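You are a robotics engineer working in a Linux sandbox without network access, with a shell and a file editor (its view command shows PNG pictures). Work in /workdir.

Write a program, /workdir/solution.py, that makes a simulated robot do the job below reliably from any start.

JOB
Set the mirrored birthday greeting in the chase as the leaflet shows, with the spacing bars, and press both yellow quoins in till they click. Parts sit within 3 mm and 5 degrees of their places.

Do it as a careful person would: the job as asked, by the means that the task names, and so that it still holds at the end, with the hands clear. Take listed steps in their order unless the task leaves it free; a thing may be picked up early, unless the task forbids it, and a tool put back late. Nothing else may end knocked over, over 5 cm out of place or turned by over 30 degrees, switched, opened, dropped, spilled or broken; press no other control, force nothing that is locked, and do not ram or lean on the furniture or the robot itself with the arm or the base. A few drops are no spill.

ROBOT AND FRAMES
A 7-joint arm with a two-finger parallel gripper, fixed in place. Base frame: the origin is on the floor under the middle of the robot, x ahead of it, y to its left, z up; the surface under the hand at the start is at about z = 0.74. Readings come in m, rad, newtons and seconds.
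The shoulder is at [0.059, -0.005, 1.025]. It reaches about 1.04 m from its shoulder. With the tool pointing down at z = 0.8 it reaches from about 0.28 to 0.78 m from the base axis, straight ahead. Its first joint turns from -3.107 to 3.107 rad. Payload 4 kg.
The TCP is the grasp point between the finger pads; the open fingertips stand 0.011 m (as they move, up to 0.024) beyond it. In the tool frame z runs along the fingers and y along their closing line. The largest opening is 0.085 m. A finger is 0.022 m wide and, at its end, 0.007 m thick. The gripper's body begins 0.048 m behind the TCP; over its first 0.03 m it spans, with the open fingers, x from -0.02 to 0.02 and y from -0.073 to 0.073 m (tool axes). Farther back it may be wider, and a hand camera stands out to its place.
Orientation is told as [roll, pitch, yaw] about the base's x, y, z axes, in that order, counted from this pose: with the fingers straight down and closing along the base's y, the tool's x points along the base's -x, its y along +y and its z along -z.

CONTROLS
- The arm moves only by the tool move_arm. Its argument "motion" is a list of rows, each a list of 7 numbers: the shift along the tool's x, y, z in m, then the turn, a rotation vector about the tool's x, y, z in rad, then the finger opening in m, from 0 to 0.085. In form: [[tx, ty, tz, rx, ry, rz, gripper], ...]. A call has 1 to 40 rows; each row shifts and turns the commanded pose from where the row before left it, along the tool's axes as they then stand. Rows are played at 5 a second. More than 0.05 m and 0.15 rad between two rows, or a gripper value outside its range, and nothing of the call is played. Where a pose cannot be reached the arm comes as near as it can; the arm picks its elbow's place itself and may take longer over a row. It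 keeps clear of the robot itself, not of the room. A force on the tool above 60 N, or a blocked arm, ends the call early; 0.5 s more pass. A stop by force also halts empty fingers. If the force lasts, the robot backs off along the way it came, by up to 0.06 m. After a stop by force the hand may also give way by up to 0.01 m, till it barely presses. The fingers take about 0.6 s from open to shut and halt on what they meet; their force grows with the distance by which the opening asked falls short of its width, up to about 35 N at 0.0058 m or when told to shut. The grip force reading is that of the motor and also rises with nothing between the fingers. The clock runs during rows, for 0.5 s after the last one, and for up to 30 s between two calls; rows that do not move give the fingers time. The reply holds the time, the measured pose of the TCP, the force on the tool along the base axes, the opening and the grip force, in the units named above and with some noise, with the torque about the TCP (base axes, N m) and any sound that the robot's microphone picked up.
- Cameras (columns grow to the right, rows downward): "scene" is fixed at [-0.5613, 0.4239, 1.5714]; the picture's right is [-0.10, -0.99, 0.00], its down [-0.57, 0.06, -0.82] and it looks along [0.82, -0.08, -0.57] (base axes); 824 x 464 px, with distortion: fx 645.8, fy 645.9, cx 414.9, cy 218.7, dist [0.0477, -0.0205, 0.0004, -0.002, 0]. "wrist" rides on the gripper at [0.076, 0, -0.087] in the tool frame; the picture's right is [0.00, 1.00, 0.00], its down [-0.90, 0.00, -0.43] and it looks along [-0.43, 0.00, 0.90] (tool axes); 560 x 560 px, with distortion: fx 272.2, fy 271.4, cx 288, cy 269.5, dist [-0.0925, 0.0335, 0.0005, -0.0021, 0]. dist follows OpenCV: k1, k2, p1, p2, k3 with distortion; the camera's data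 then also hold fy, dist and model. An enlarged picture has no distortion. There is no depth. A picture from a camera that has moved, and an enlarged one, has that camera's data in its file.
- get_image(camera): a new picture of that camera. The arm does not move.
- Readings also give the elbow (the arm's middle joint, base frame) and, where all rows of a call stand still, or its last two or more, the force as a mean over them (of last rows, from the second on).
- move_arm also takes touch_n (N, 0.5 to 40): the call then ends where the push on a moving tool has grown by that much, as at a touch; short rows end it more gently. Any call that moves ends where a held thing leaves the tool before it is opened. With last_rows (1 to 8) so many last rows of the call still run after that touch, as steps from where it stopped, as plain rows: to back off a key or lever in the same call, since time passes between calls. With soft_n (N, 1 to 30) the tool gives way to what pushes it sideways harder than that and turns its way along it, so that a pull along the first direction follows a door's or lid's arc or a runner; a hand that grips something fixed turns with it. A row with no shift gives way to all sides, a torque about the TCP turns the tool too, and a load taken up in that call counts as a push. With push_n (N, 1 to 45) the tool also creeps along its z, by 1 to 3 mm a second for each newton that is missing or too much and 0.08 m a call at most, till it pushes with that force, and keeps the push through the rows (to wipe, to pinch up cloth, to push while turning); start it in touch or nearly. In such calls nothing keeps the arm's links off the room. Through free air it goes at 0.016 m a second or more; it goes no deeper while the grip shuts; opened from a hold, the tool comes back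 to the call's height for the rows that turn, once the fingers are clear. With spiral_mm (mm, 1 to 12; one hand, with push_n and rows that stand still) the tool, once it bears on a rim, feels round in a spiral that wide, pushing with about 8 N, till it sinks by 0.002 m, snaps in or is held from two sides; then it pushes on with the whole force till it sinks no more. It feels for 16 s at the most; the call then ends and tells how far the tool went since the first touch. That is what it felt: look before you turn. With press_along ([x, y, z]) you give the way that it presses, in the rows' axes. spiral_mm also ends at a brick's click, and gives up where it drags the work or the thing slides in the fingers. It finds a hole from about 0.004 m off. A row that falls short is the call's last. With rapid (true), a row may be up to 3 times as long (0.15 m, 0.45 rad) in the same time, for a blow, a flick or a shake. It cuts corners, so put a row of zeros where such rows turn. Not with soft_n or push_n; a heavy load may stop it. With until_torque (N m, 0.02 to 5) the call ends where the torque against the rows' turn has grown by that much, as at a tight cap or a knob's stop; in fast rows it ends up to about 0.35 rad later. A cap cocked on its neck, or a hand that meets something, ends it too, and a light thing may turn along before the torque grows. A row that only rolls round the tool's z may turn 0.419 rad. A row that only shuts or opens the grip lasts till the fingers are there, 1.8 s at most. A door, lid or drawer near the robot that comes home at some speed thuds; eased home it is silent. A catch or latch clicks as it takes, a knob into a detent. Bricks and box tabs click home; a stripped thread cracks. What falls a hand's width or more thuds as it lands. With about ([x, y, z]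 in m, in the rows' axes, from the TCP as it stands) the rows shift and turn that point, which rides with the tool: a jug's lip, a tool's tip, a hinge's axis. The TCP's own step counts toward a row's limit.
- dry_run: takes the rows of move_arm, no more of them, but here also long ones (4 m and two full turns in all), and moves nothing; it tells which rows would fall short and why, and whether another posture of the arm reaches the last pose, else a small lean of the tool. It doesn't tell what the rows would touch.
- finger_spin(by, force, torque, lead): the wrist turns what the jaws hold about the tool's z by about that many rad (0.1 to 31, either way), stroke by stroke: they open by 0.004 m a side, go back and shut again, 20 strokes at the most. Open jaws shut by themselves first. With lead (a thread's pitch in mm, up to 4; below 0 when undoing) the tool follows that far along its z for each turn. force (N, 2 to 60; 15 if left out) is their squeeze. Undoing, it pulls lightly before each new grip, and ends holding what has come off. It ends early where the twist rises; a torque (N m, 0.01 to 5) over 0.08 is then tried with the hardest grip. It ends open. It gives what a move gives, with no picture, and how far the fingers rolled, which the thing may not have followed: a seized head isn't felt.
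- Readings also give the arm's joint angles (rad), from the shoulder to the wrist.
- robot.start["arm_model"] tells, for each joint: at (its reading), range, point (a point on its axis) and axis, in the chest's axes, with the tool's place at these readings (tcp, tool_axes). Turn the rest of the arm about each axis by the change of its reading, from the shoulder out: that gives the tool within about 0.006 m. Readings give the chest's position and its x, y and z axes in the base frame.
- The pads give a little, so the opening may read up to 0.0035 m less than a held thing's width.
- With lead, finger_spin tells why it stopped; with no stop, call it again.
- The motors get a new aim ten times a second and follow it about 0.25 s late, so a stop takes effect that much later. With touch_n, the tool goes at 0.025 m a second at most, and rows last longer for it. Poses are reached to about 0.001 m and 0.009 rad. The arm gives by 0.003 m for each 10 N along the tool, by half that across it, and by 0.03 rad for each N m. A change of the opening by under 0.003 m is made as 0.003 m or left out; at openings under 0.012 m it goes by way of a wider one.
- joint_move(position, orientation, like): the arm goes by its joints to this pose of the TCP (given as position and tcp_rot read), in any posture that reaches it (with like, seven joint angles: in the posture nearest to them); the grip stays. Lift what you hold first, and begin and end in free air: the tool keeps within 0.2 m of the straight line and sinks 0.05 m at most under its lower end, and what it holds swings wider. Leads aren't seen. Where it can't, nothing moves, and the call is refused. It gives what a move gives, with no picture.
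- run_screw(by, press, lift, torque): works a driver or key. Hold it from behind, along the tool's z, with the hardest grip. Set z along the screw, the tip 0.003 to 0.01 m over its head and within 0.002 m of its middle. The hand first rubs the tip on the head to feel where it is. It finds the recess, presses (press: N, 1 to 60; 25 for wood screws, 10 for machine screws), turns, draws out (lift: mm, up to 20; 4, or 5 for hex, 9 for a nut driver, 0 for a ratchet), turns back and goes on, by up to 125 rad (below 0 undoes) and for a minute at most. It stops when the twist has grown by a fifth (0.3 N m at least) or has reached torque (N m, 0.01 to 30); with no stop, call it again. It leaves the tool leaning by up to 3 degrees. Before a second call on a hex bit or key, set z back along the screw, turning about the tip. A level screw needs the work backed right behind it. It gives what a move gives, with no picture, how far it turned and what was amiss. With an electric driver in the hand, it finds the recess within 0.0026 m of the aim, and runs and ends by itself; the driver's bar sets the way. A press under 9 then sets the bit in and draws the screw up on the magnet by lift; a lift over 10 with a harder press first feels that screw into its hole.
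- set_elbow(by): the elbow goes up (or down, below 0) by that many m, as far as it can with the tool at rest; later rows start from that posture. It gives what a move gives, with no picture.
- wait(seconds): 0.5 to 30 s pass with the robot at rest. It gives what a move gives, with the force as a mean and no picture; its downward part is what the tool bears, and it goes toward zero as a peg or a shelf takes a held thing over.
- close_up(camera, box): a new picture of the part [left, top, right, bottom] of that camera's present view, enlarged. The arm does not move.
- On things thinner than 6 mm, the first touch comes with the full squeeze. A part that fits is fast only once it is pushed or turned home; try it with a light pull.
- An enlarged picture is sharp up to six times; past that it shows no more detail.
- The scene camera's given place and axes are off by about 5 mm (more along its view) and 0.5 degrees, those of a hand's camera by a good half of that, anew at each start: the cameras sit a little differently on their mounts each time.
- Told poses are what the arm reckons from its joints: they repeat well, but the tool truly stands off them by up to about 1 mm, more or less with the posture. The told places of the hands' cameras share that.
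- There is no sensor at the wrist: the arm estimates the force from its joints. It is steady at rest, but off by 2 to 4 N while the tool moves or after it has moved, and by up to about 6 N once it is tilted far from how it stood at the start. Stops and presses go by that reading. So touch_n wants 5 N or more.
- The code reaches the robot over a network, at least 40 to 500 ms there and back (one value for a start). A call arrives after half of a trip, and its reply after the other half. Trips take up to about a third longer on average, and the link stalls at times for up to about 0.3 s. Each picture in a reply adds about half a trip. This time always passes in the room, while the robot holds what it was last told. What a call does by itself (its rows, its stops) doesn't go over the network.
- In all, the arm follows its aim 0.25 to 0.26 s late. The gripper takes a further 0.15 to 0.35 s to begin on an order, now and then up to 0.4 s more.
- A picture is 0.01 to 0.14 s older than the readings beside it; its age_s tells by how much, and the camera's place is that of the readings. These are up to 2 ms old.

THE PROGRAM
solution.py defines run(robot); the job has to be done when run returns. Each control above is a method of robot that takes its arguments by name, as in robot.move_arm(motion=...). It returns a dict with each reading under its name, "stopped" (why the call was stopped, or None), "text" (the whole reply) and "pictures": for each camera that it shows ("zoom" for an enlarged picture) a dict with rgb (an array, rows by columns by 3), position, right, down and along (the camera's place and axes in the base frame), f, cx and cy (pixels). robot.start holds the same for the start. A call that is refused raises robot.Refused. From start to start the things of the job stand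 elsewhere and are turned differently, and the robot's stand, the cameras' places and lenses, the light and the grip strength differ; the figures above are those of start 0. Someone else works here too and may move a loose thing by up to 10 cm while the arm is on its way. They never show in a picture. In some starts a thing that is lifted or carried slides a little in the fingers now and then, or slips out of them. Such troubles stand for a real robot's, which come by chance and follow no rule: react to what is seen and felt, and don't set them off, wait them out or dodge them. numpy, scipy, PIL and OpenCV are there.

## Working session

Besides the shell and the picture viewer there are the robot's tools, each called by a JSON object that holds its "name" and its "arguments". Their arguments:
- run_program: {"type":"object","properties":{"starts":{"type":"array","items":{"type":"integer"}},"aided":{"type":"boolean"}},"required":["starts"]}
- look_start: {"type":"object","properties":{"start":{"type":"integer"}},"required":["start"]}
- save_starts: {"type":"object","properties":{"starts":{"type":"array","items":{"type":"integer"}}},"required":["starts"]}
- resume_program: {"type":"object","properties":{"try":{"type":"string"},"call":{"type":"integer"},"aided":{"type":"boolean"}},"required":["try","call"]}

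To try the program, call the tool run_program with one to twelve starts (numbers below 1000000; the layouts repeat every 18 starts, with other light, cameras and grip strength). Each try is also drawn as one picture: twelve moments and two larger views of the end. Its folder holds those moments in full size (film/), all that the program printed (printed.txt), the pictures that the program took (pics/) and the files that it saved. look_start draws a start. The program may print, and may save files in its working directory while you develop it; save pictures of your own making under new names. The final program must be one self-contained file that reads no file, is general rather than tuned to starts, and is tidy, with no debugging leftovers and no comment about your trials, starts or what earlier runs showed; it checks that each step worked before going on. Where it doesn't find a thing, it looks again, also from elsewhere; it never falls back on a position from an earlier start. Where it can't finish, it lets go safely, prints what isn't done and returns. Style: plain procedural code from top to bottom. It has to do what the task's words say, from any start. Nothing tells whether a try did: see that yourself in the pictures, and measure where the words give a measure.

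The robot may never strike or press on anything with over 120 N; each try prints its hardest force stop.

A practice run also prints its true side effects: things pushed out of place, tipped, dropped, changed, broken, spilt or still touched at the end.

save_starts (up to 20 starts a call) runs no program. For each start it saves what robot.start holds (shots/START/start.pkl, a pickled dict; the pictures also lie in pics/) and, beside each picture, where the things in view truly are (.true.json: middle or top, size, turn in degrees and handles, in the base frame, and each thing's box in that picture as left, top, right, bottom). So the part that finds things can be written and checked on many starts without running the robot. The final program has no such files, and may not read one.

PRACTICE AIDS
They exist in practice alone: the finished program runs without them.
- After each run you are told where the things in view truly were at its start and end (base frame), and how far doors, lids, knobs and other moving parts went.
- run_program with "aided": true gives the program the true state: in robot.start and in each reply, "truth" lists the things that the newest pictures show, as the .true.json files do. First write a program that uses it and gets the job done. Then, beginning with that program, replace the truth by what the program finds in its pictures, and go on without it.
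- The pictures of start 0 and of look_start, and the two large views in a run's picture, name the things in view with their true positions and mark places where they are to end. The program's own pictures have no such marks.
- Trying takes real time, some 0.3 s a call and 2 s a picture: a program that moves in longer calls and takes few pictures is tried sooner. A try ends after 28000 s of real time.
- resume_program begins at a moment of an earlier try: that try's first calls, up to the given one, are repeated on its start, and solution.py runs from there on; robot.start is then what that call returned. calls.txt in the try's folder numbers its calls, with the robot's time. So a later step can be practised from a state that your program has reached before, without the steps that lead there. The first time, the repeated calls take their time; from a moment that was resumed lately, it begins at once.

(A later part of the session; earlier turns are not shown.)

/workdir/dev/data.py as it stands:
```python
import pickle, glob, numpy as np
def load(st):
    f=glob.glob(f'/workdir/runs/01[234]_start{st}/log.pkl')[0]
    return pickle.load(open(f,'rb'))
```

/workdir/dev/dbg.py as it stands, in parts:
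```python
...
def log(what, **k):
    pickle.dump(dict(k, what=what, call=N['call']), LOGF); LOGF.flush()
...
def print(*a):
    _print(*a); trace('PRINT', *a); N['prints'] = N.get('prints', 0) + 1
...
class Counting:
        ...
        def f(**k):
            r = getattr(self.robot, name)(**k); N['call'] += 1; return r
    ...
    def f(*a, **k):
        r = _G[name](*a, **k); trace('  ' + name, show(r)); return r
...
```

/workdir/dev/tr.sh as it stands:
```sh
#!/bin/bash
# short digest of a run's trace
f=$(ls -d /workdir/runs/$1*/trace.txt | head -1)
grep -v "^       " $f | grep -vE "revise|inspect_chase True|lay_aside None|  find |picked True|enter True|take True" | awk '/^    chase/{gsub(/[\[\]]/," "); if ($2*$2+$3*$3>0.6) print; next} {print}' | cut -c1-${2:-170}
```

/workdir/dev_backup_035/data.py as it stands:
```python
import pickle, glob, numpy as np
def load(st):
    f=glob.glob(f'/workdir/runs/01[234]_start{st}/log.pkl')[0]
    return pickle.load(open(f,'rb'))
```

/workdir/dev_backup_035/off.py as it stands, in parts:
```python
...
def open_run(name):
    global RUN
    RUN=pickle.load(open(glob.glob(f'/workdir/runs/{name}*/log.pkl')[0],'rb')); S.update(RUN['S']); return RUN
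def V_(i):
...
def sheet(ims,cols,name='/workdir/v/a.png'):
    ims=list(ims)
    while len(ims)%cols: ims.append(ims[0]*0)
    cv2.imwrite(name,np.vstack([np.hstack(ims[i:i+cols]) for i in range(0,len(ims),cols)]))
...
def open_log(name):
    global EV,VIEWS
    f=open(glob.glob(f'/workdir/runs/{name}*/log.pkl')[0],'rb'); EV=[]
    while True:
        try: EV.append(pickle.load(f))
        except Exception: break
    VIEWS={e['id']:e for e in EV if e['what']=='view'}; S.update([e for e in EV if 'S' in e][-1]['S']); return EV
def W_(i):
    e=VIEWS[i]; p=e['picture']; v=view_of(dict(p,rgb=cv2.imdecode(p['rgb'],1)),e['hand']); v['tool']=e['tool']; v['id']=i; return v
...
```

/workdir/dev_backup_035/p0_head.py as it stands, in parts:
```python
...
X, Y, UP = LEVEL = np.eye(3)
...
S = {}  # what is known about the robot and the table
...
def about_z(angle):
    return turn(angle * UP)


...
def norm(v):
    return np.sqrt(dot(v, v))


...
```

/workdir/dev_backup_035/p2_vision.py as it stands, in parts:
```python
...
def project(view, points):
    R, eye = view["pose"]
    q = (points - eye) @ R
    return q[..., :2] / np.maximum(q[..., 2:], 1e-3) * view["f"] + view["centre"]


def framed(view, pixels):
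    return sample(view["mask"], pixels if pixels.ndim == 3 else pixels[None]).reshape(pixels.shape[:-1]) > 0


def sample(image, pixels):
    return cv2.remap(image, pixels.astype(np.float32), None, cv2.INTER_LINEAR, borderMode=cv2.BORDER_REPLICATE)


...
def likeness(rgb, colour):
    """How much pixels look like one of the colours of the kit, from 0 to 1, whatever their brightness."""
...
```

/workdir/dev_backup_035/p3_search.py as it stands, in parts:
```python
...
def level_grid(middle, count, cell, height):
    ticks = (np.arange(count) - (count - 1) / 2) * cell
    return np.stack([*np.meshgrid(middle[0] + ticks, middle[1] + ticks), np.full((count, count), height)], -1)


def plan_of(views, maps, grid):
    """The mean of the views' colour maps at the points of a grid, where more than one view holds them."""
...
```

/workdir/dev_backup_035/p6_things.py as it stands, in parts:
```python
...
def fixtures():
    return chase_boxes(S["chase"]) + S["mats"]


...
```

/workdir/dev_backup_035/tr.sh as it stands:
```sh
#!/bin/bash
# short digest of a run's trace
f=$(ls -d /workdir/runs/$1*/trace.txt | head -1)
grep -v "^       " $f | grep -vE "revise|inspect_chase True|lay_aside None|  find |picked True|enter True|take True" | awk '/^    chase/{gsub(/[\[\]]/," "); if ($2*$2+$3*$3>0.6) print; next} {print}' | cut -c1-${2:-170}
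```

View /workdir/runs/037_start30001/film.png

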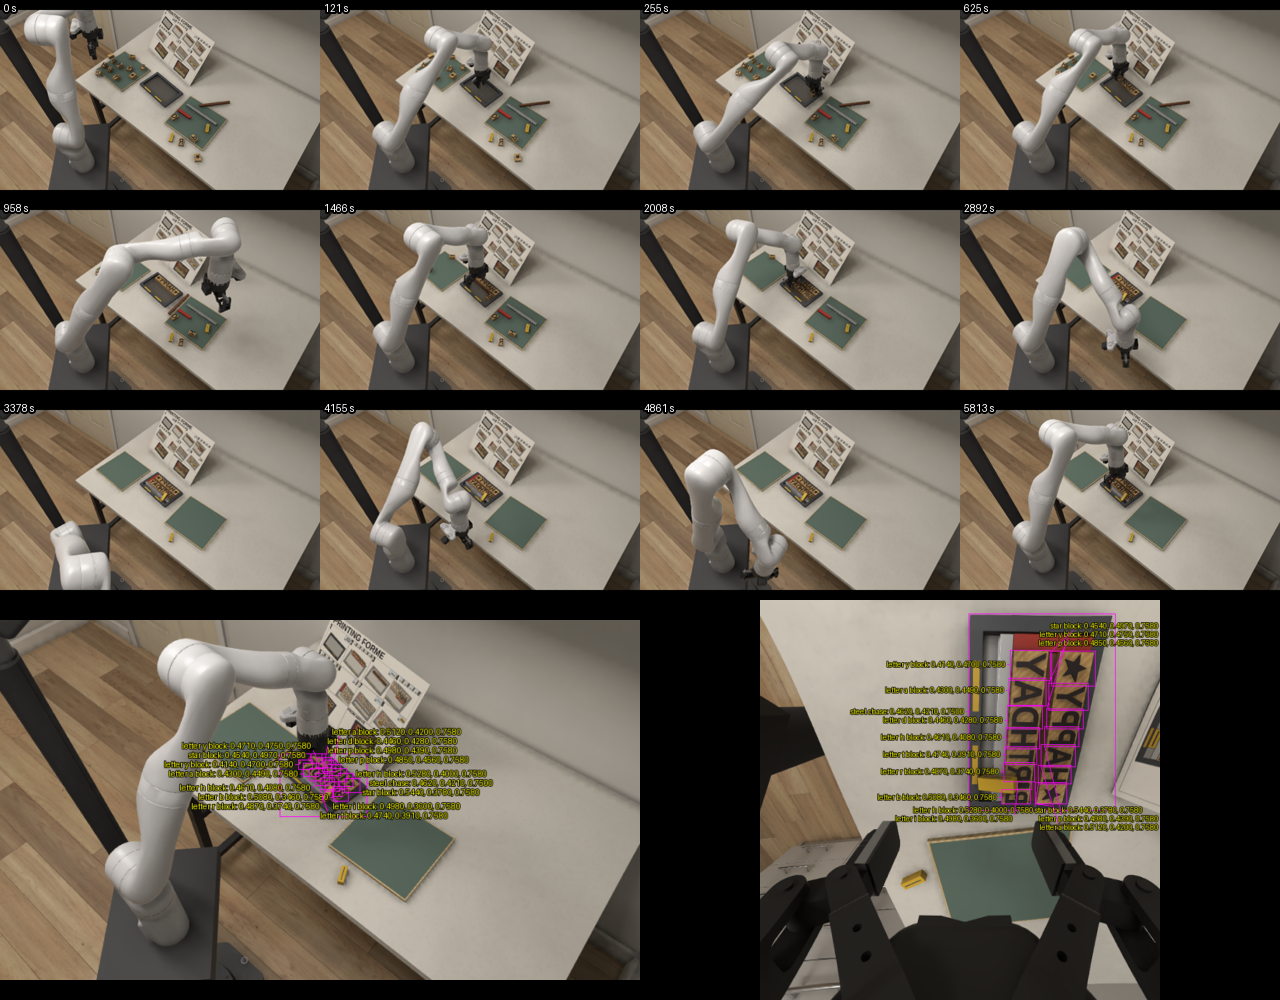

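```bash
cd /workdir/dev && cat > t46.py <<'E'
exec(open('/workdir/dev/off.py').read())
def outside(p): return min(norm(np.maximum(abs((p-b[1])@b[0])-b[2],0)[:2]) for b in fixtures())
def ring(thing, views):
    c=thing['pose'][1]*[1,1,0]+S['table']*UP
    pts=np.array([c+r*about_z(a)[0] for r in (0.03,0.04,0.05) for a in np.arange(24)*np.pi/12])
    g=[];w=[]
    for v in views:
        px=project(v,pts); ok=framed(v,px); rgb=sample(v['image'],px[None])[0][ok]
        g+=list(np.maximum(likeness(rgb,'grey'),likeness(rgb,'green')))
    return np.mean(g) if g else -1
rows=[]
for run in sys.argv[1:]:
    open_log(run); E=[e for e in EV if 'S' in e]; n=0
    for a,e in zip(E,E[1:]):
        if a['what']!='revise' or len(a['ids'])<2: continue
        S.update(e['S']); old=[t['pose'][1] for t in a['S']['things']]
        new=[t for t in S['things'] if outside(t['pose'][1])>0.002 and all(norm(t['pose'][1]-p)>1e-6 for p in old)]
        if not new: continue
        n+=1
        if n>40 and n%4: continue
        V=[W_(i) for i in a['ids']]
        for t in new: rows.append((run,a['ids'][0],t['kind'],t['merit'],outside(t['pose'][1]),ring(t,V),a['span'],t['pose'][1][2]-S['table']))
pickle.dump(rows,open(f'/tmp/ring_{sys.argv[1]}.pkl','wb'))
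E
nproc; ls -d /workdir/runs/*/log.pkl | sed 's#/workdir/runs/##; s#/log.pkl##' | grep -E "^03[2-7]" | xargs -P 6 -n 1 python3 t46.py 2>&1 | tail -3
python3 - <<'E'
import pickle,glob,numpy as np
R=[r for f in glob.glob('/tmp/ring_*.pkl') for r in pickle.load(open(f,'rb'))]
print(len(R))
m=np.array([r[3] for r in R]); g=np.array([r[5] for r in R]); o=np.array([r[4] for r in R])
print('rows merit bins, cols ring bins'); print(np.histogram2d(m,g,[[0,.25,.3,.4,.5,.6,2],[-2,0,.1,.2,.3,.4,.5,.6,.7,.8,.9,1.1]])[0].astype(int))
for r in sorted(R,key=lambda r:r[5]):
    if (r[3]>0.4 and r[5]<0.65) or (r[3]<0.4 and r[5]>0.45): print(r[0][-6:],r[1],r[2],*[round(float(x),3) for x in r[3:]])
E
```

```text
2
990
rows merit bins, cols ring bins
[[  0   2  12  24  18  19  11   9   8  13  68]
 [  0   1   2  16  13  19   8   9   5   1  11]
 [  0   1   2   5  11  19   7   9   7  12  36]
 [  0   0   0   0   0   1   4   9   3  17  41]
 [  3   0   0   0   0   0   0   2   7  30  75]
 [  0   0   0   0   0   0   1   8  47 170 194]]
art126 170 A 0.55 0.026 -1.0 0.136 0.017
t30007 134 Y 0.55 0.015 -1.0 0.136 0.017
art136 175 Y 0.55 0.015 -1.0 0.136 0.017
t30001 413 I 0.384 0.156 0.451 0.336 0.014
t30001 342 I 0.28 0.155 0.453 0.336 0.011
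t30001 651 I 0.248 0.27 0.454 0.136 0.004
art124 135 Y 0.215 0.137 0.455 0.336 0.029
art152 159 Y 0.225 0.109 0.456 0.136 0.016
rt3007 53 H 0.329 0.067 0.456 0.136 0.012
t30007 127 D 0.256 0.058 0.46 0.136 0.02
t30001 824 I 0.284 0.072 0.461 0.336 0.02
t30001 701 I 0.221 0.215 0.461 0.336 0.01
art147 73 * 0.231 0.044 0.461 0.336 0.01
rt9016 133 D 0.201 0.081 0.462 0.136 0.008
t30001 731 I 0.282 0.167 0.465 0.336 0.011
t30001 749 I 0.285 0.162 0.468 0.336 0.018
t30001 763 I 0.312 0.367 0.469 0.136 0.016
t30005 126 R 0.259 0.137 0.469 0.336 0.012
t30001 916 I 0.33 0.152 0.473 0.336 0.007
art152 149 Y 0.292 0.067 0.474 0.336 0.014
t30001 372 I 0.318 0.152 0.477 0.336 0.003
t30001 217 H 0.338 0.065 0.486 0.336 0.015
t30005 50 A 0.211 0.133 0.489 0.336 0.009
rt9016 131 H 0.427 0.072 0.49 0.336 0.027
t30003 89 H 0.228 0.071 0.494 0.336 0.017
t30005 132 D 0.291 0.071 0.497 0.336 0.014
t30007 414 I 0.219 0.073 0.497 0.3 0.01
rt1008 52 D 0.271 0.057 0.499 0.136 0.009
t30005 134 R 0.206 0.07 0.499 0.136 0.011
t30006 52 Y 0.306 0.057 0.506 0.136 0.009
art124 131 D 0.252 0.075 0.507 0.336 0.021
t30001 900 I 0.221 0.192 0.509 0.336 0.007
rt6007 107 R 0.285 0.063 0.512 0.336 0.013
art125 38 H 0.213 0.077 0.52 0.136 0.011
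t30001 806 I 0.243 0.074 0.524 0.136 0.007
art126 52 D 0.231 0.059 0.532 0.136 0.007
art161 44 Y 0.356 0.059 0.537 0.336 0.012
t11003 97 H 0.256 0.071 0.537 0.336 0.016
art161 44 D 0.435 0.058 0.539 0.336 0.012
t12011 21 A 0.266 0.134 0.541 0.56 0.013
art124 135 Y 0.265 0.183 0.543 0.336 0.016
t12011 186 A 0.263 0.133 0.545 0.56 0.013
t30001 328 I 0.216 0.134 0.546 0.56 0.012
art152 117 H 0.282 0.062 0.548 0.336 0.01
t30001 425 I 0.214 0.262 0.556 0.336 0.027
t20003 21 A 0.264 0.135 0.556 0.56 0.013
art131 21 D 0.205 0.137 0.557 0.56 0.012
t30001 673 I 0.24 0.264 0.558 0.336 0.031
art161 70 H 0.228 0.073 0.567 0.336 0.011
t30001 717 I 0.454 0.23 0.571 0.336 0.01
t30003 77 A 0.403 0.054 0.578 0.136 0.013
art152 117 T 0.377 0.06 0.578 0.336 0.009
art141 89 red bar 0.649 0.003 0.579 0.279 0.016
t30001 930 I 0.317 0.146 0.585 0.336 0.014
art126 52 A 0.338 0.06 0.586 0.136 0.008
rt1008 25 D 0.232 0.123 0.593 0.56 0.016
t11003 99 D 0.334 0.043 0.595 0.136 0.011
t30001 389 I 0.347 0.127 0.597 0.3 0.028
t30004 74 A 0.437 0.069 0.598 0.136 0.011
t30001 852 I 0.234 0.187 0.599 0.136 0.008
t30003 85 Y 0.415 0.058 0.602 0.136 0.011
t30003 108 A 0.408 0.058 0.604 0.136 0.011
t11003 143 A 0.308 0.044 0.606 0.136 0.009
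t30001 25 A 0.254 0.019 0.606 0.56 0.012
t30004 74 Y 0.439 0.059 0.607 0.136 0.013
t12011 138 Y 0.298 0.045 0.616 0.136 0.008
t30001 122 R 0.536 0.058 0.618 0.479 0.011
t11003 99 A 0.256 0.04 0.619 0.136 0.009
art141 65 A 0.411 0.055 0.62 0.136 0.013
t11003 143 A 0.274 0.04 0.622 0.136 0.008
t30007 449 I 0.215 0.181 0.628 0.336 0.004
art141 89 red bar 0.595 0.004 0.631 0.279 0.015
rt9016 66 H 0.409 0.053 0.633 0.136 0.015
art126 69 * 0.204 0.135 0.634 0.136 0.012
art125 233 R 0.291 0.123 0.634 0.348 0.014
rt7018 66 * 0.418 0.061 0.634 0.136 0.016
art124 66 H 0.385 0.052 0.635 0.136 0.012
rt6007 25 * 0.239 0.019 0.637 0.56 0.014
art124 66 H 0.465 0.064 0.639 0.136 0.017
rt9016 66 Y 0.476 0.067 0.639 0.136 0.018
t20003 142 H 0.23 0.048 0.641 0.136 0.009
rt7018 66 Y 0.345 0.05 0.642 0.136 0.013
t20003 142 Y 0.229 0.044 0.644 0.136 0.011
art141 138 red bar 0.783 0.004 0.647 0.136 0.016
t30001 39 H 0.233 0.132 0.647 0.136 0.009
art131 132 Y 0.361 0.049 0.648 0.136 0.01
rt6007 38 D 0.373 0.051 0.648 0.136 0.01
art167 116 T 0.395 0.043 0.65 0.136 0.01
art146 54 R 0.325 0.067 0.654 0.136 0.008
art131 97 Y 0.296 0.049 0.675 0.136 0.009
t30005 52 Y 0.298 0.128 0.678 0.136 0.014
art125 31 R 0.257 0.126 0.679 0.136 0.011
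t12011 99 D 0.202 0.056 0.692 0.136 0.008
art161 31 A 0.224 0.128 0.693 0.136 0.011
rt9016 166 D 0.245 0.054 0.694 0.136 0.012
art131 97 I 0.297 0.043 0.696 0.136 0.006
art167 141 H 0.32 0.044 0.697 0.136 0.009
rt5020 172 Y 0.374 0.065 0.697 0.136 0.011
rt5020 172 Y 0.306 0.049 0.702 0.136 0.012
art124 166 Y 0.218 0.052 0.707 0.136 0.014
art161 44 * 0.346 0.056 0.709 0.336 0.016
t30006 137 T 0.319 0.051 0.71 0.279 0.013
t30005 31 B 0.266 0.129 0.719 0.136 0.01
art167 116 R 0.219 0.039 0.723 0.136 0.01
art135 93 H 0.299 0.057 0.728 0.136 0.009
art136 47 * 0.256 0.063 0.738 0.136 0.009
t30001 374 I 0.228 0.145 0.743 0.136 0.006
t30001 110 H 0.372 0.053 0.752 0.136 0.011
rt2017 25 Y 0.319 0.181 0.759 0.56 0.011
art121 38 I 0.21 0.036 0.76 0.136 0.008
art127 25 * 0.271 0.177 0.762 0.56 0.013
rt3007 21 * 0.337 0.175 0.762 0.56 0.016
art121 38 R 0.297 0.044 0.765 0.136 0.009
tart98 21 silver bar 0.209 0.006 0.767 0.56 0.003
t12011 63 I 0.215 0.003 0.779 0.136 0.022
t12011 59 P 0.393 0.057 0.781 0.136 0.009
rt1008 74 D 0.217 0.129 0.785 0.136 0.009
rt2017 45 B 0.246 0.052 0.799 0.136 0.016
t30006 59 B 0.213 0.133 0.801 0.136 0.01
rt3007 38 T 0.347 0.052 0.802 0.136 0.013
rt3007 21 silver bar 0.287 0.141 0.803 0.56 0.018
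t30007 159 brown bar 0.338 0.04 0.81 0.27 0.007
art124 102 H 0.224 0.125 0.814 0.136 0.011
t30001 389 I 0.363 0.135 0.822 0.3 0.031
rt1008 29 I 0.226 0.014 0.829 0.27 0.024
art126 67 P 0.245 0.133 0.83 0.136 0.01
art126 29 I 0.214 0.013 0.832 0.27 0.024
t30006 29 I 0.219 0.016 0.834 0.27 0.025
art112 25 R 0.379 0.009 0.835 0.56 0.017
art127 44 P 0.203 0.054 0.843 0.136 0.014
t30001 788 I 0.219 0.011 0.856 0.3 0.023
t30001 356 I 0.222 0.014 0.864 0.3 0.023
t30007 374 I 0.323 0.168 0.866 0.56 0.01
art161 68 I 0.247 0.004 0.872 0.136 0.02
art125 94 H 0.347 0.061 0.873 0.136 0.01
art138 21 T 0.39 0.017 0.881 0.56 0.016
t30002 67 I 0.226 0.01 0.882 0.27 0.022
t30000 21 R 0.376 0.016 0.885 0.56 0.015
t30007 308 I 0.338 0.171 0.885 0.56 0.009
t30000 21 B 0.32 0.024 0.885 0.56 0.016
art161 215 Y 0.228 0.06 0.885 0.136 0.013
t10007 97 D 0.329 0.06 0.887 0.136 0.009
art146 198 I 0.218 0.014 0.897 0.27 0.024
t30007 21 P 0.369 0.035 0.9 0.56 0.011
rt3007 25 quoin 0.399 0.042 0.901 0.56 0.008
t30005 89 R 0.367 0.056 0.902 0.136 0.008
art133 61 I 0.213 0.051 0.904 0.136 0.009
t30007 46 P 0.244 0.049 0.907 0.136 0.014
art146 223 I 0.23 0.014 0.907 0.27 0.024
art146 154 I 0.236 0.011 0.909 0.27 0.024
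t30002 25 I 0.398 0.014 0.91 0.56 0.01
art146 208 I 0.234 0.015 0.91 0.27 0.024
art146 225 I 0.237 0.014 0.91 0.27 0.024
art127 21 quoin 0.357 0.033 0.91 0.56 0.008
art127 25 silver bar 0.289 0.135 0.911 0.56 0.019
art146 34 I 0.238 0.011 0.911 0.27 0.024
rt7018 104 I 0.223 0.012 0.911 0.27 0.024
art146 64 I 0.231 0.011 0.912 0.27 0.024
t30007 25 P 0.271 0.023 0.912 0.56 0.016
t30002 225 quoin 0.396 0.025 0.912 0.148 0.008
t30007 21 quoin 0.266 0.043 0.912 0.56 0.008
rt2017 21 quoin 0.397 0.042 0.912 0.56 0.006
rt7018 138 I 0.214 0.012 0.913 0.27 0.024
rt7018 166 I 0.209 0.012 0.913 0.27 0.024
rt7018 173 I 0.205 0.012 0.913 0.27 0.024
rt7018 122 I 0.223 0.012 0.913 0.27 0.024
t30005 188 I 0.395 0.01 0.914 0.136 0.021
rt7018 113 I 0.225 0.012 0.914 0.27 0.024
rt7018 120 I 0.209 0.012 0.914 0.27 0.023
rt7018 145 I 0.221 0.012 0.914 0.27 0.023
rt7018 152 I 0.203 0.012 0.914 0.27 0.024
rt7018 201 I 0.217 0.012 0.914 0.27 0.024
rt7018 179 I 0.22 0.012 0.914 0.27 0.024
rt7018 57 I 0.215 0.012 0.915 0.27 0.024
rt7018 97 I 0.217 0.012 0.915 0.27 0.024
rt7018 99 I 0.216 0.012 0.915 0.27 0.023
rt7018 111 I 0.203 0.012 0.915 0.27 0.023
rt7018 131 I 0.225 0.012 0.915 0.27 0.024
rt7018 143 I 0.221 0.012 0.915 0.27 0.024
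rt7018 171 I 0.222 0.012 0.915 0.27 0.024
art146 174 I 0.231 0.014 0.915 0.27 0.024
art146 218 I 0.234 0.014 0.915 0.27 0.024
rt7018 157 I 0.214 0.012 0.915 0.27 0.024
art146 147 I 0.239 0.011 0.915 0.27 0.024
art146 216 I 0.227 0.015 0.915 0.27 0.024
art146 95 I 0.233 0.011 0.915 0.27 0.024
rt7018 159 I 0.215 0.012 0.915 0.27 0.024
art146 204 I 0.234 0.014 0.915 0.27 0.024
art146 36 I 0.238 0.011 0.916 0.27 0.024
t30003 25 I 0.381 0.039 0.916 0.56 0.01
art146 66 I 0.241 0.011 0.916 0.27 0.024
rt7018 64 I 0.222 0.012 0.916 0.27 0.024
rt7018 164 I 0.213 0.012 0.916 0.27 0.024
rt7018 187 I 0.216 0.013 0.916 0.27 0.025
art146 152 I 0.24 0.011 0.916 0.27 0.024
art146 183 I 0.239 0.014 0.916 0.27 0.024
rt7018 62 I 0.223 0.012 0.916 0.27 0.024
art146 59 I 0.241 0.011 0.917 0.27 0.024
art146 52 I 0.237 0.011 0.917 0.27 0.024
art146 185 I 0.241 0.014 0.917 0.27 0.024
rt7018 106 I 0.215 0.012 0.917 0.27 0.024
art112 107 D 0.215 0.045 0.917 0.136 0.012
art146 29 I 0.24 0.011 0.918 0.27 0.024
art146 196 I 0.232 0.014 0.918 0.27 0.024
rt7018 118 I 0.209 0.013 0.92 0.27 0.025
art146 85 I 0.238 0.011 0.921 0.27 0.025
art146 206 I 0.228 0.015 0.921 0.27 0.025
art146 45 I 0.243 0.011 0.921 0.27 0.024
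art141 25 P 0.388 0.04 0.922 0.56 0.01
art126 118 I 0.203 0.013 0.922 0.27 0.024
rt6007 21 quoin 0.37 0.047 0.922 0.56 0.012
art146 143 I 0.24 0.012 0.922 0.27 0.025
art146 136 I 0.233 0.011 0.923 0.27 0.025
t30004 195 I 0.214 0.01 0.923 0.384 0.023
t30007 382 quoin 0.29 0.038 0.923 0.56 0.008
t30007 212 quoin 0.261 0.043 0.924 0.56 0.009
art146 191 I 0.229 0.015 0.924 0.27 0.025
t30007 340 quoin 0.374 0.044 0.924 0.3 0.01
art146 214 I 0.238 0.014 0.925 0.27 0.024
art146 141 I 0.237 0.011 0.925 0.27 0.024
art126 243 I 0.203 0.014 0.925 0.27 0.025
art146 145 I 0.237 0.012 0.925 0.27 0.025
t30007 304 quoin 0.294 0.043 0.925 0.56 0.009
t30007 277 quoin 0.27 0.043 0.925 0.56 0.009
art126 236 I 0.206 0.013 0.926 0.27 0.024
t30000 134 T 0.354 0.016 0.927 0.56 0.015
t30000 181 T 0.336 0.017 0.928 0.56 0.015
t30007 320 I 0.222 0.016 0.928 0.3 0.024
t30007 467 I 0.218 0.013 0.93 0.3 0.025
t30000 25 D 0.36 0.025 0.933 0.56 0.015
tart98 25 quoin 0.358 0.04 0.937 0.56 0.006
art150 25 quoin 0.375 0.056 0.937 0.56 0.009
t30006 25 T 0.268 0.017 0.939 0.56 0.011
rt2017 25 silver bar 0.277 0.142 0.94 0.56 0.017
art137 25 I 0.398 0.027 0.942 0.56 0.008
t30006 97 T 0.374 0.018 0.942 0.56 0.016
t30005 188 T 0.313 0.011 0.944 0.136 0.019
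art125 132 I 0.281 0.059 0.945 0.136 0.005
art126 25 T 0.389 0.02 0.947 0.56 0.015
t30005 130 I 0.315 0.004 0.947 0.136 0.024
art141 25 quoin 0.378 0.059 0.948 0.56 0.007
t30007 216 H 0.35 0.023 0.948 0.56 0.016
t30003 25 quoin 0.322 0.054 0.948 0.56 0.008
t30003 144 quoin 0.338 0.054 0.95 0.56 0.009
t30003 97 quoin 0.331 0.054 0.951 0.56 0.009
art171 84 * 0.307 0.055 0.953 0.136 0.01
t30000 25 R 0.356 0.045 0.955 0.56 0.011
art136 21 P 0.387 0.057 0.963 0.56 0.012
t30003 144 quoin 0.36 0.057 0.964 0.56 0.008
t30003 25 quoin 0.378 0.057 0.966 0.56 0.008
t30003 97 quoin 0.394 0.057 0.966 0.56 0.008
rt9016 120 T 0.21 0.132 0.969 0.136 0.017
t30005 180 H 0.32 0.013 0.971 0.27 0.023
art131 21 quoin 0.383 0.067 0.974 0.56 0.008
art112 21 quoin 0.365 0.06 0.975 0.56 0.007
art133 21 R 0.37 0.055 0.977 0.56 0.011
t30007 151 D 0.2 0.047 0.977 0.27 0.015
rt5020 122 D 0.221 0.134 0.982 0.136 0.018
rt4003 149 I 0.252 0.024 0.985 0.27 0.007
```

```bash
cd /workdir/dev && cat > t47.py <<'E'
exec(open('/workdir/dev/off.py').read())
import re
seen={}; ims=[]
for d in sorted(glob.glob('/workdir/runs/03[2-7]*/log.pkl')):
    run=d.split('/')[-2]; st=int(run.split('start')[1])
    if st%18 in seen: continue
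    seen[st%18]=run
print(seen)
OV={}
for lay,run in sorted(seen.items()):
    open_log(run); S.update([e for e in EV if e['what']=='step'][0]['S'])
    V=[W_(i) for i in range(8)]
    OV[lay]=(run,[VIEWS[i] for i in range(12)],dict(S))
    grid=level_grid(0.4*X+0.1*Y,300,1.9/300,S['table'])
    rgb=np.zeros((300,300,3)); n=np.zeros((300,300))
    for v in V:
        px=project(v,grid); f=framed(v,px); rgb+=sample(v['image'],px)*f[...,None]; n+=f
    im=np.uint8(rgb/np.maximum(n,1)[...,None])[...,::-1].copy()
    cv2.putText(im,str(lay),(5,20),0,.6,(0,255,255),2); ims.append(cv2.resize(im,(250,250),interpolation=cv2.INTER_AREA))
pickle.dump(OV,open('overviews.pkl','wb'))
sheet(ims,6)
E
python3 t47.py
```

```text
{4: '032_start112', 13: '032_start121', 16: '032_start124', 17: '032_start125', 0: '032_start126', 1: '032_start127', 5: '032_start131', 7: '032_start133', 8: '032_start134', 9: '032_start135', 10: '032_start136', 11: '033_start137', 12: '033_start138', 14: '033_start140', 15: '033_start141', 2: '033_start146', 3: '033_start147', 6: '033_start150'}
```

View /workdir/v/a.png

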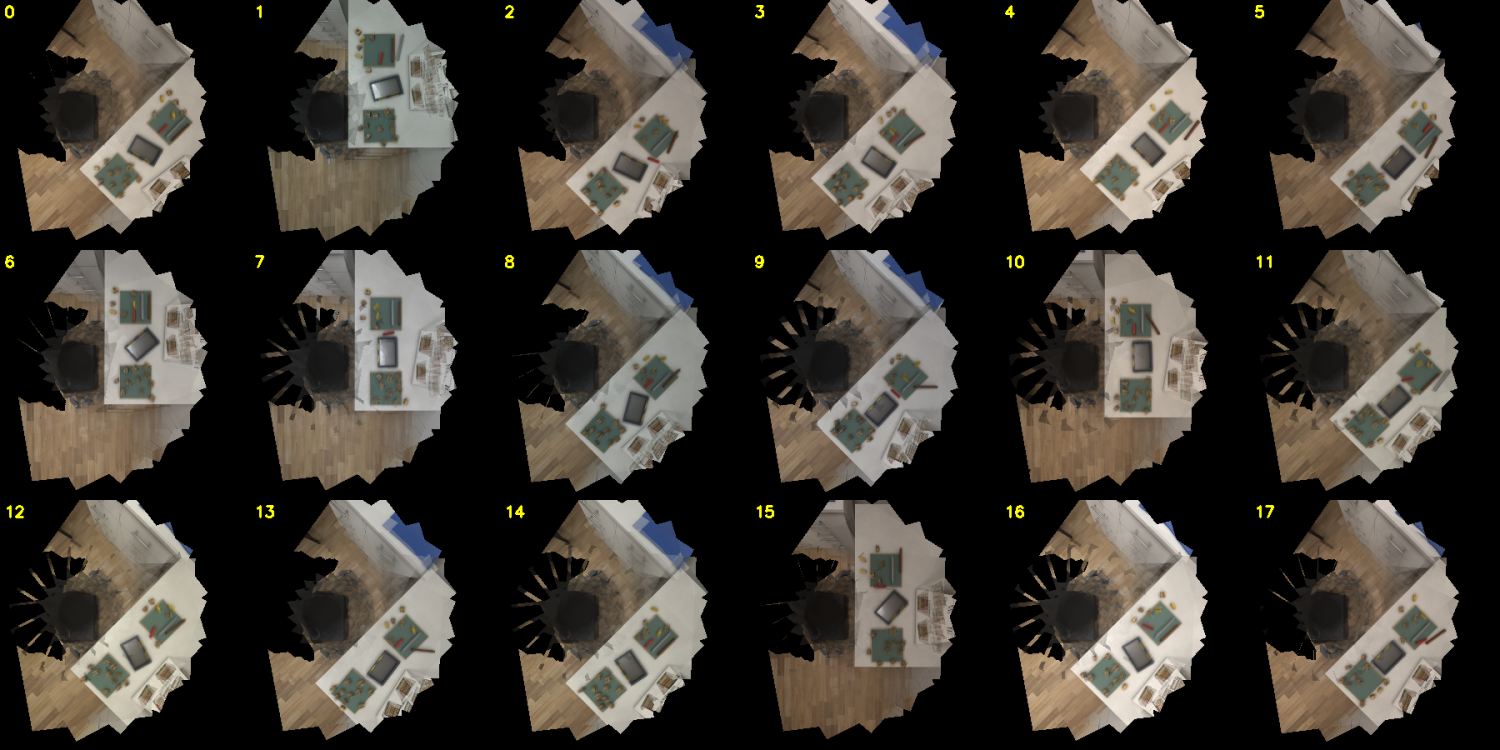

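```bash
cd /workdir/dev && cp -r /workdir/dev /workdir/dev_backup_037 2>/dev/null; cat > t48.py <<'E'
exec(open('/workdir/dev/off.py').read())
def table_outline(views, middle, span):
    cell = span / 400
    grid = level_grid(middle, 400, cell, S["table"])
    maps = [(np.maximum(likeness(view["image"], "green"), likeness(view["image"], "grey")
                        * (view["image"].mean(-1) > 0.5 * np.percentile(view["image"], 90))), view["mask"]) for view in views]
    top = cv2.morphologyEx(np.uint8(plan_of(views, maps, grid) > 0.6), cv2.MORPH_OPEN, np.ones((3, 3)))
    top = cv2.morphologyEx(top, cv2.MORPH_CLOSE, cv2.getStructuringElement(cv2.MORPH_ELLIPSE, (int(0.12 / cell),) * 2))
    contour = max(cv2.findContours(top, cv2.RETR_EXTERNAL, cv2.CHAIN_APPROX_SIMPLE)[0], key=cv2.contourArea)
    return np.float32(grid[0, 0, :2] + contour[:, 0] * cell)
OV=pickle.load(open('overviews.pkl','rb')); ims=[]
for lay,(run,vs,st) in sorted(OV.items()):
    S.update(st); VIEWS=dict(enumerate(vs)); V=[W_(i) for i in range(8)]
    t0=time.process_time(); out=table_outline(V,0.4*X+0.1*Y,1.9); dt=time.process_time()-t0
    cell=1.3/300; grid=level_grid(0.45*X+0.15*Y,300,cell,S['table'])
    rgb=np.zeros((300,300,3)); n=np.zeros((300,300))
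    for v in V:
        px=project(v,grid); f=framed(v,px); rgb+=sample(v['image'],px)*f[...,None]; n+=f
    im=np.uint8(rgb/np.maximum(n,1)[...,None])[...,::-1].copy()
    cv2.polylines(im,[np.int32((out-grid[0,0,:2])/cell)],True,(0,0,255),1)
    d=[(cv2.pointPolygonTest(out,tuple(map(float,t['pose'][1][:2])),True),t['merit']) for t in S['things']]
    print(lay,round(dt,2),'least inside (sure)',round(min(a for a,m in d if m>0.38),3),'others',[(round(a,3),round(float(m),2)) for a,m in d if m<=0.38 and a<0.03])
    ims.append(cv2.resize(im,(250,250),interpolation=cv2.INTER_AREA))
sheet(ims,6)
E
python3 t48.py
```

```text
0 0.2 least inside (sure) 0.052 others []
1 0.19 least inside (sure) 0.022 others [(-0.025, 0.29), (-0.015, 0.27)]
2 0.19 least inside (sure) 0.035 others [(-0.083, 0.2)]
3 0.19 least inside (sure) 0.028 others []
4 0.19 least inside (sure) 0.004 others []
5 0.19 least inside (sure) 0.046 others [(-0.006, 0.21)]
6 0.18 least inside (sure) 0.044 others []
7 0.18 least inside (sure) 0.069 others []
8 0.18 least inside (sure) 0.07 others []
9 0.19 least inside (sure) 0.073 others []
10 0.2 least inside (sure) 0.055 others []
11 0.19 least inside (sure) 0.031 others []
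12 0.21 least inside (sure) 0.021 others []
13 0.2 least inside (sure) 0.057 others []
14 0.19 least inside (sure) 0.058 others []
15 0.19 least inside (sure) 0.02 others []
16 0.2 least inside (sure) 0.046 others []
17 0.2 least inside (sure) 0.054 others []
```

View /workdir/v/a.png

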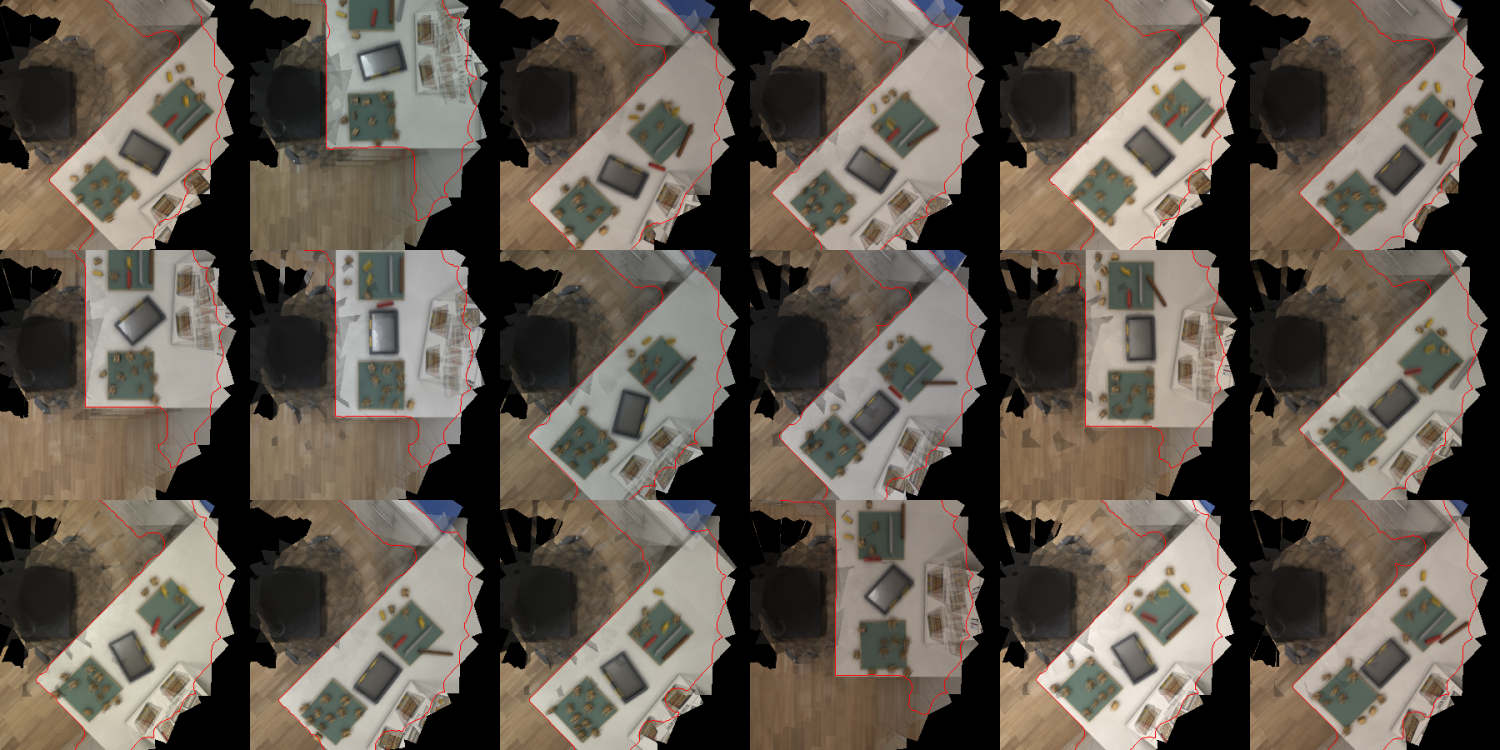

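```bash
cd /workdir/dev && ./tr.sh 037_start30006 150 | awk '/slot 7 brown/{c++} c>=1 && c<=7' | head -70
```

```text
STEP 17 call 419 slot 7 brown bar None None cpu 48
  examine bro:0.64 at(808.1,154.9,15.4) y136.0 t1
  pick bro:0.64 at(808.1,154.9,15.4) y136.0 t1 lean 15 w 12 open 30 askew 0 tip [20.  0.  2.]
  DROP brown bar 10 21
PRINT The brown bar slipped out of the fingers.
  enter False
STEP 18 call 434 slot 7 brown bar None None cpu 50
  examine bro:0.60 at(646.2,233.0,5.6) y50.3 t179
  pick bro:0.60 at(646.2,233.0,5.6) y50.3 t179 lean 1 w 12 open 24 askew 0 tip [-4.  0.  1.]
  enter False
    load 134 True shift [-0.04 -0.48  0.57] turn [-0.   -0.87  0.18]
STEP 19 call 451 slot 7 brown bar None None cpu 52
  examine bro:0.53 at(334.9,445.4,14.2) y-0.0 t2
  pick bro:0.53 at(334.9,445.4,14.2) y-0.0 t2 lean 2 w 12 open 30 askew 0 tip [0.  0.  0.5]
  enter False
    load 143 True shift [ 0.29 -1.02 -0.11] turn [-0.01 -0.93 -0.02]
STEP 20 call 475 slot 7 brown bar None None cpu 58
  examine bro:0.56 at(334.4,445.1,14.2) y0.1 t2
  pick bro:0.56 at(334.4,445.1,14.2) y0.1 t2 lean 2 w 12 open 30 askew 0 tip [0.  0.  0.5]
  enter False
    load 152 True shift [-0.41 -0.5   0.07] turn [-0.01 -0.63  0.  ]
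STEP 21 call 500 slot 7 brown bar None None cpu 63
  examine bro:0.52 at(334.2,445.4,14.2) y-0.1 t2
  pick bro:0.52 at(334.2,445.4,14.2) y-0.1 t2 lean 2 w 12 open 30 askew 0 tip [0.  0.  0.5]
  enter False
    load 161 True shift [ 0.41 -0.75  0.48] turn [-0.01 -0.81  0.03]
STEP 22 call 525 slot 7 brown bar None None cpu 69
  examine bro:0.52 at(333.8,444.1,14.0) y179.9 t2
  pick bro:0.52 at(333.8,444.1,14.0) y179.9 t2 lean 2 w 12 open 30 askew 0 tip [0.  0.  0.5]
  enter False
    load 170 True shift [-0.02 -0.8   0.14] turn [-0.01 -0.71  0.06]
STEP 23 call 549 slot 7 brown bar None None cpu 74
  examine bro:0.52 at(333.6,443.6,14.2) y-0.1 t1
  pick bro:0.52 at(333.6,443.6,14.2) y-0.1 t1 lean 1 w 12 open 30 askew 0 tip [0.  0.  0.5]
  enter False
    load 179 True shift [ 0.31 -0.89  0.24] turn [-0.01 -0.9  -0.02]
```

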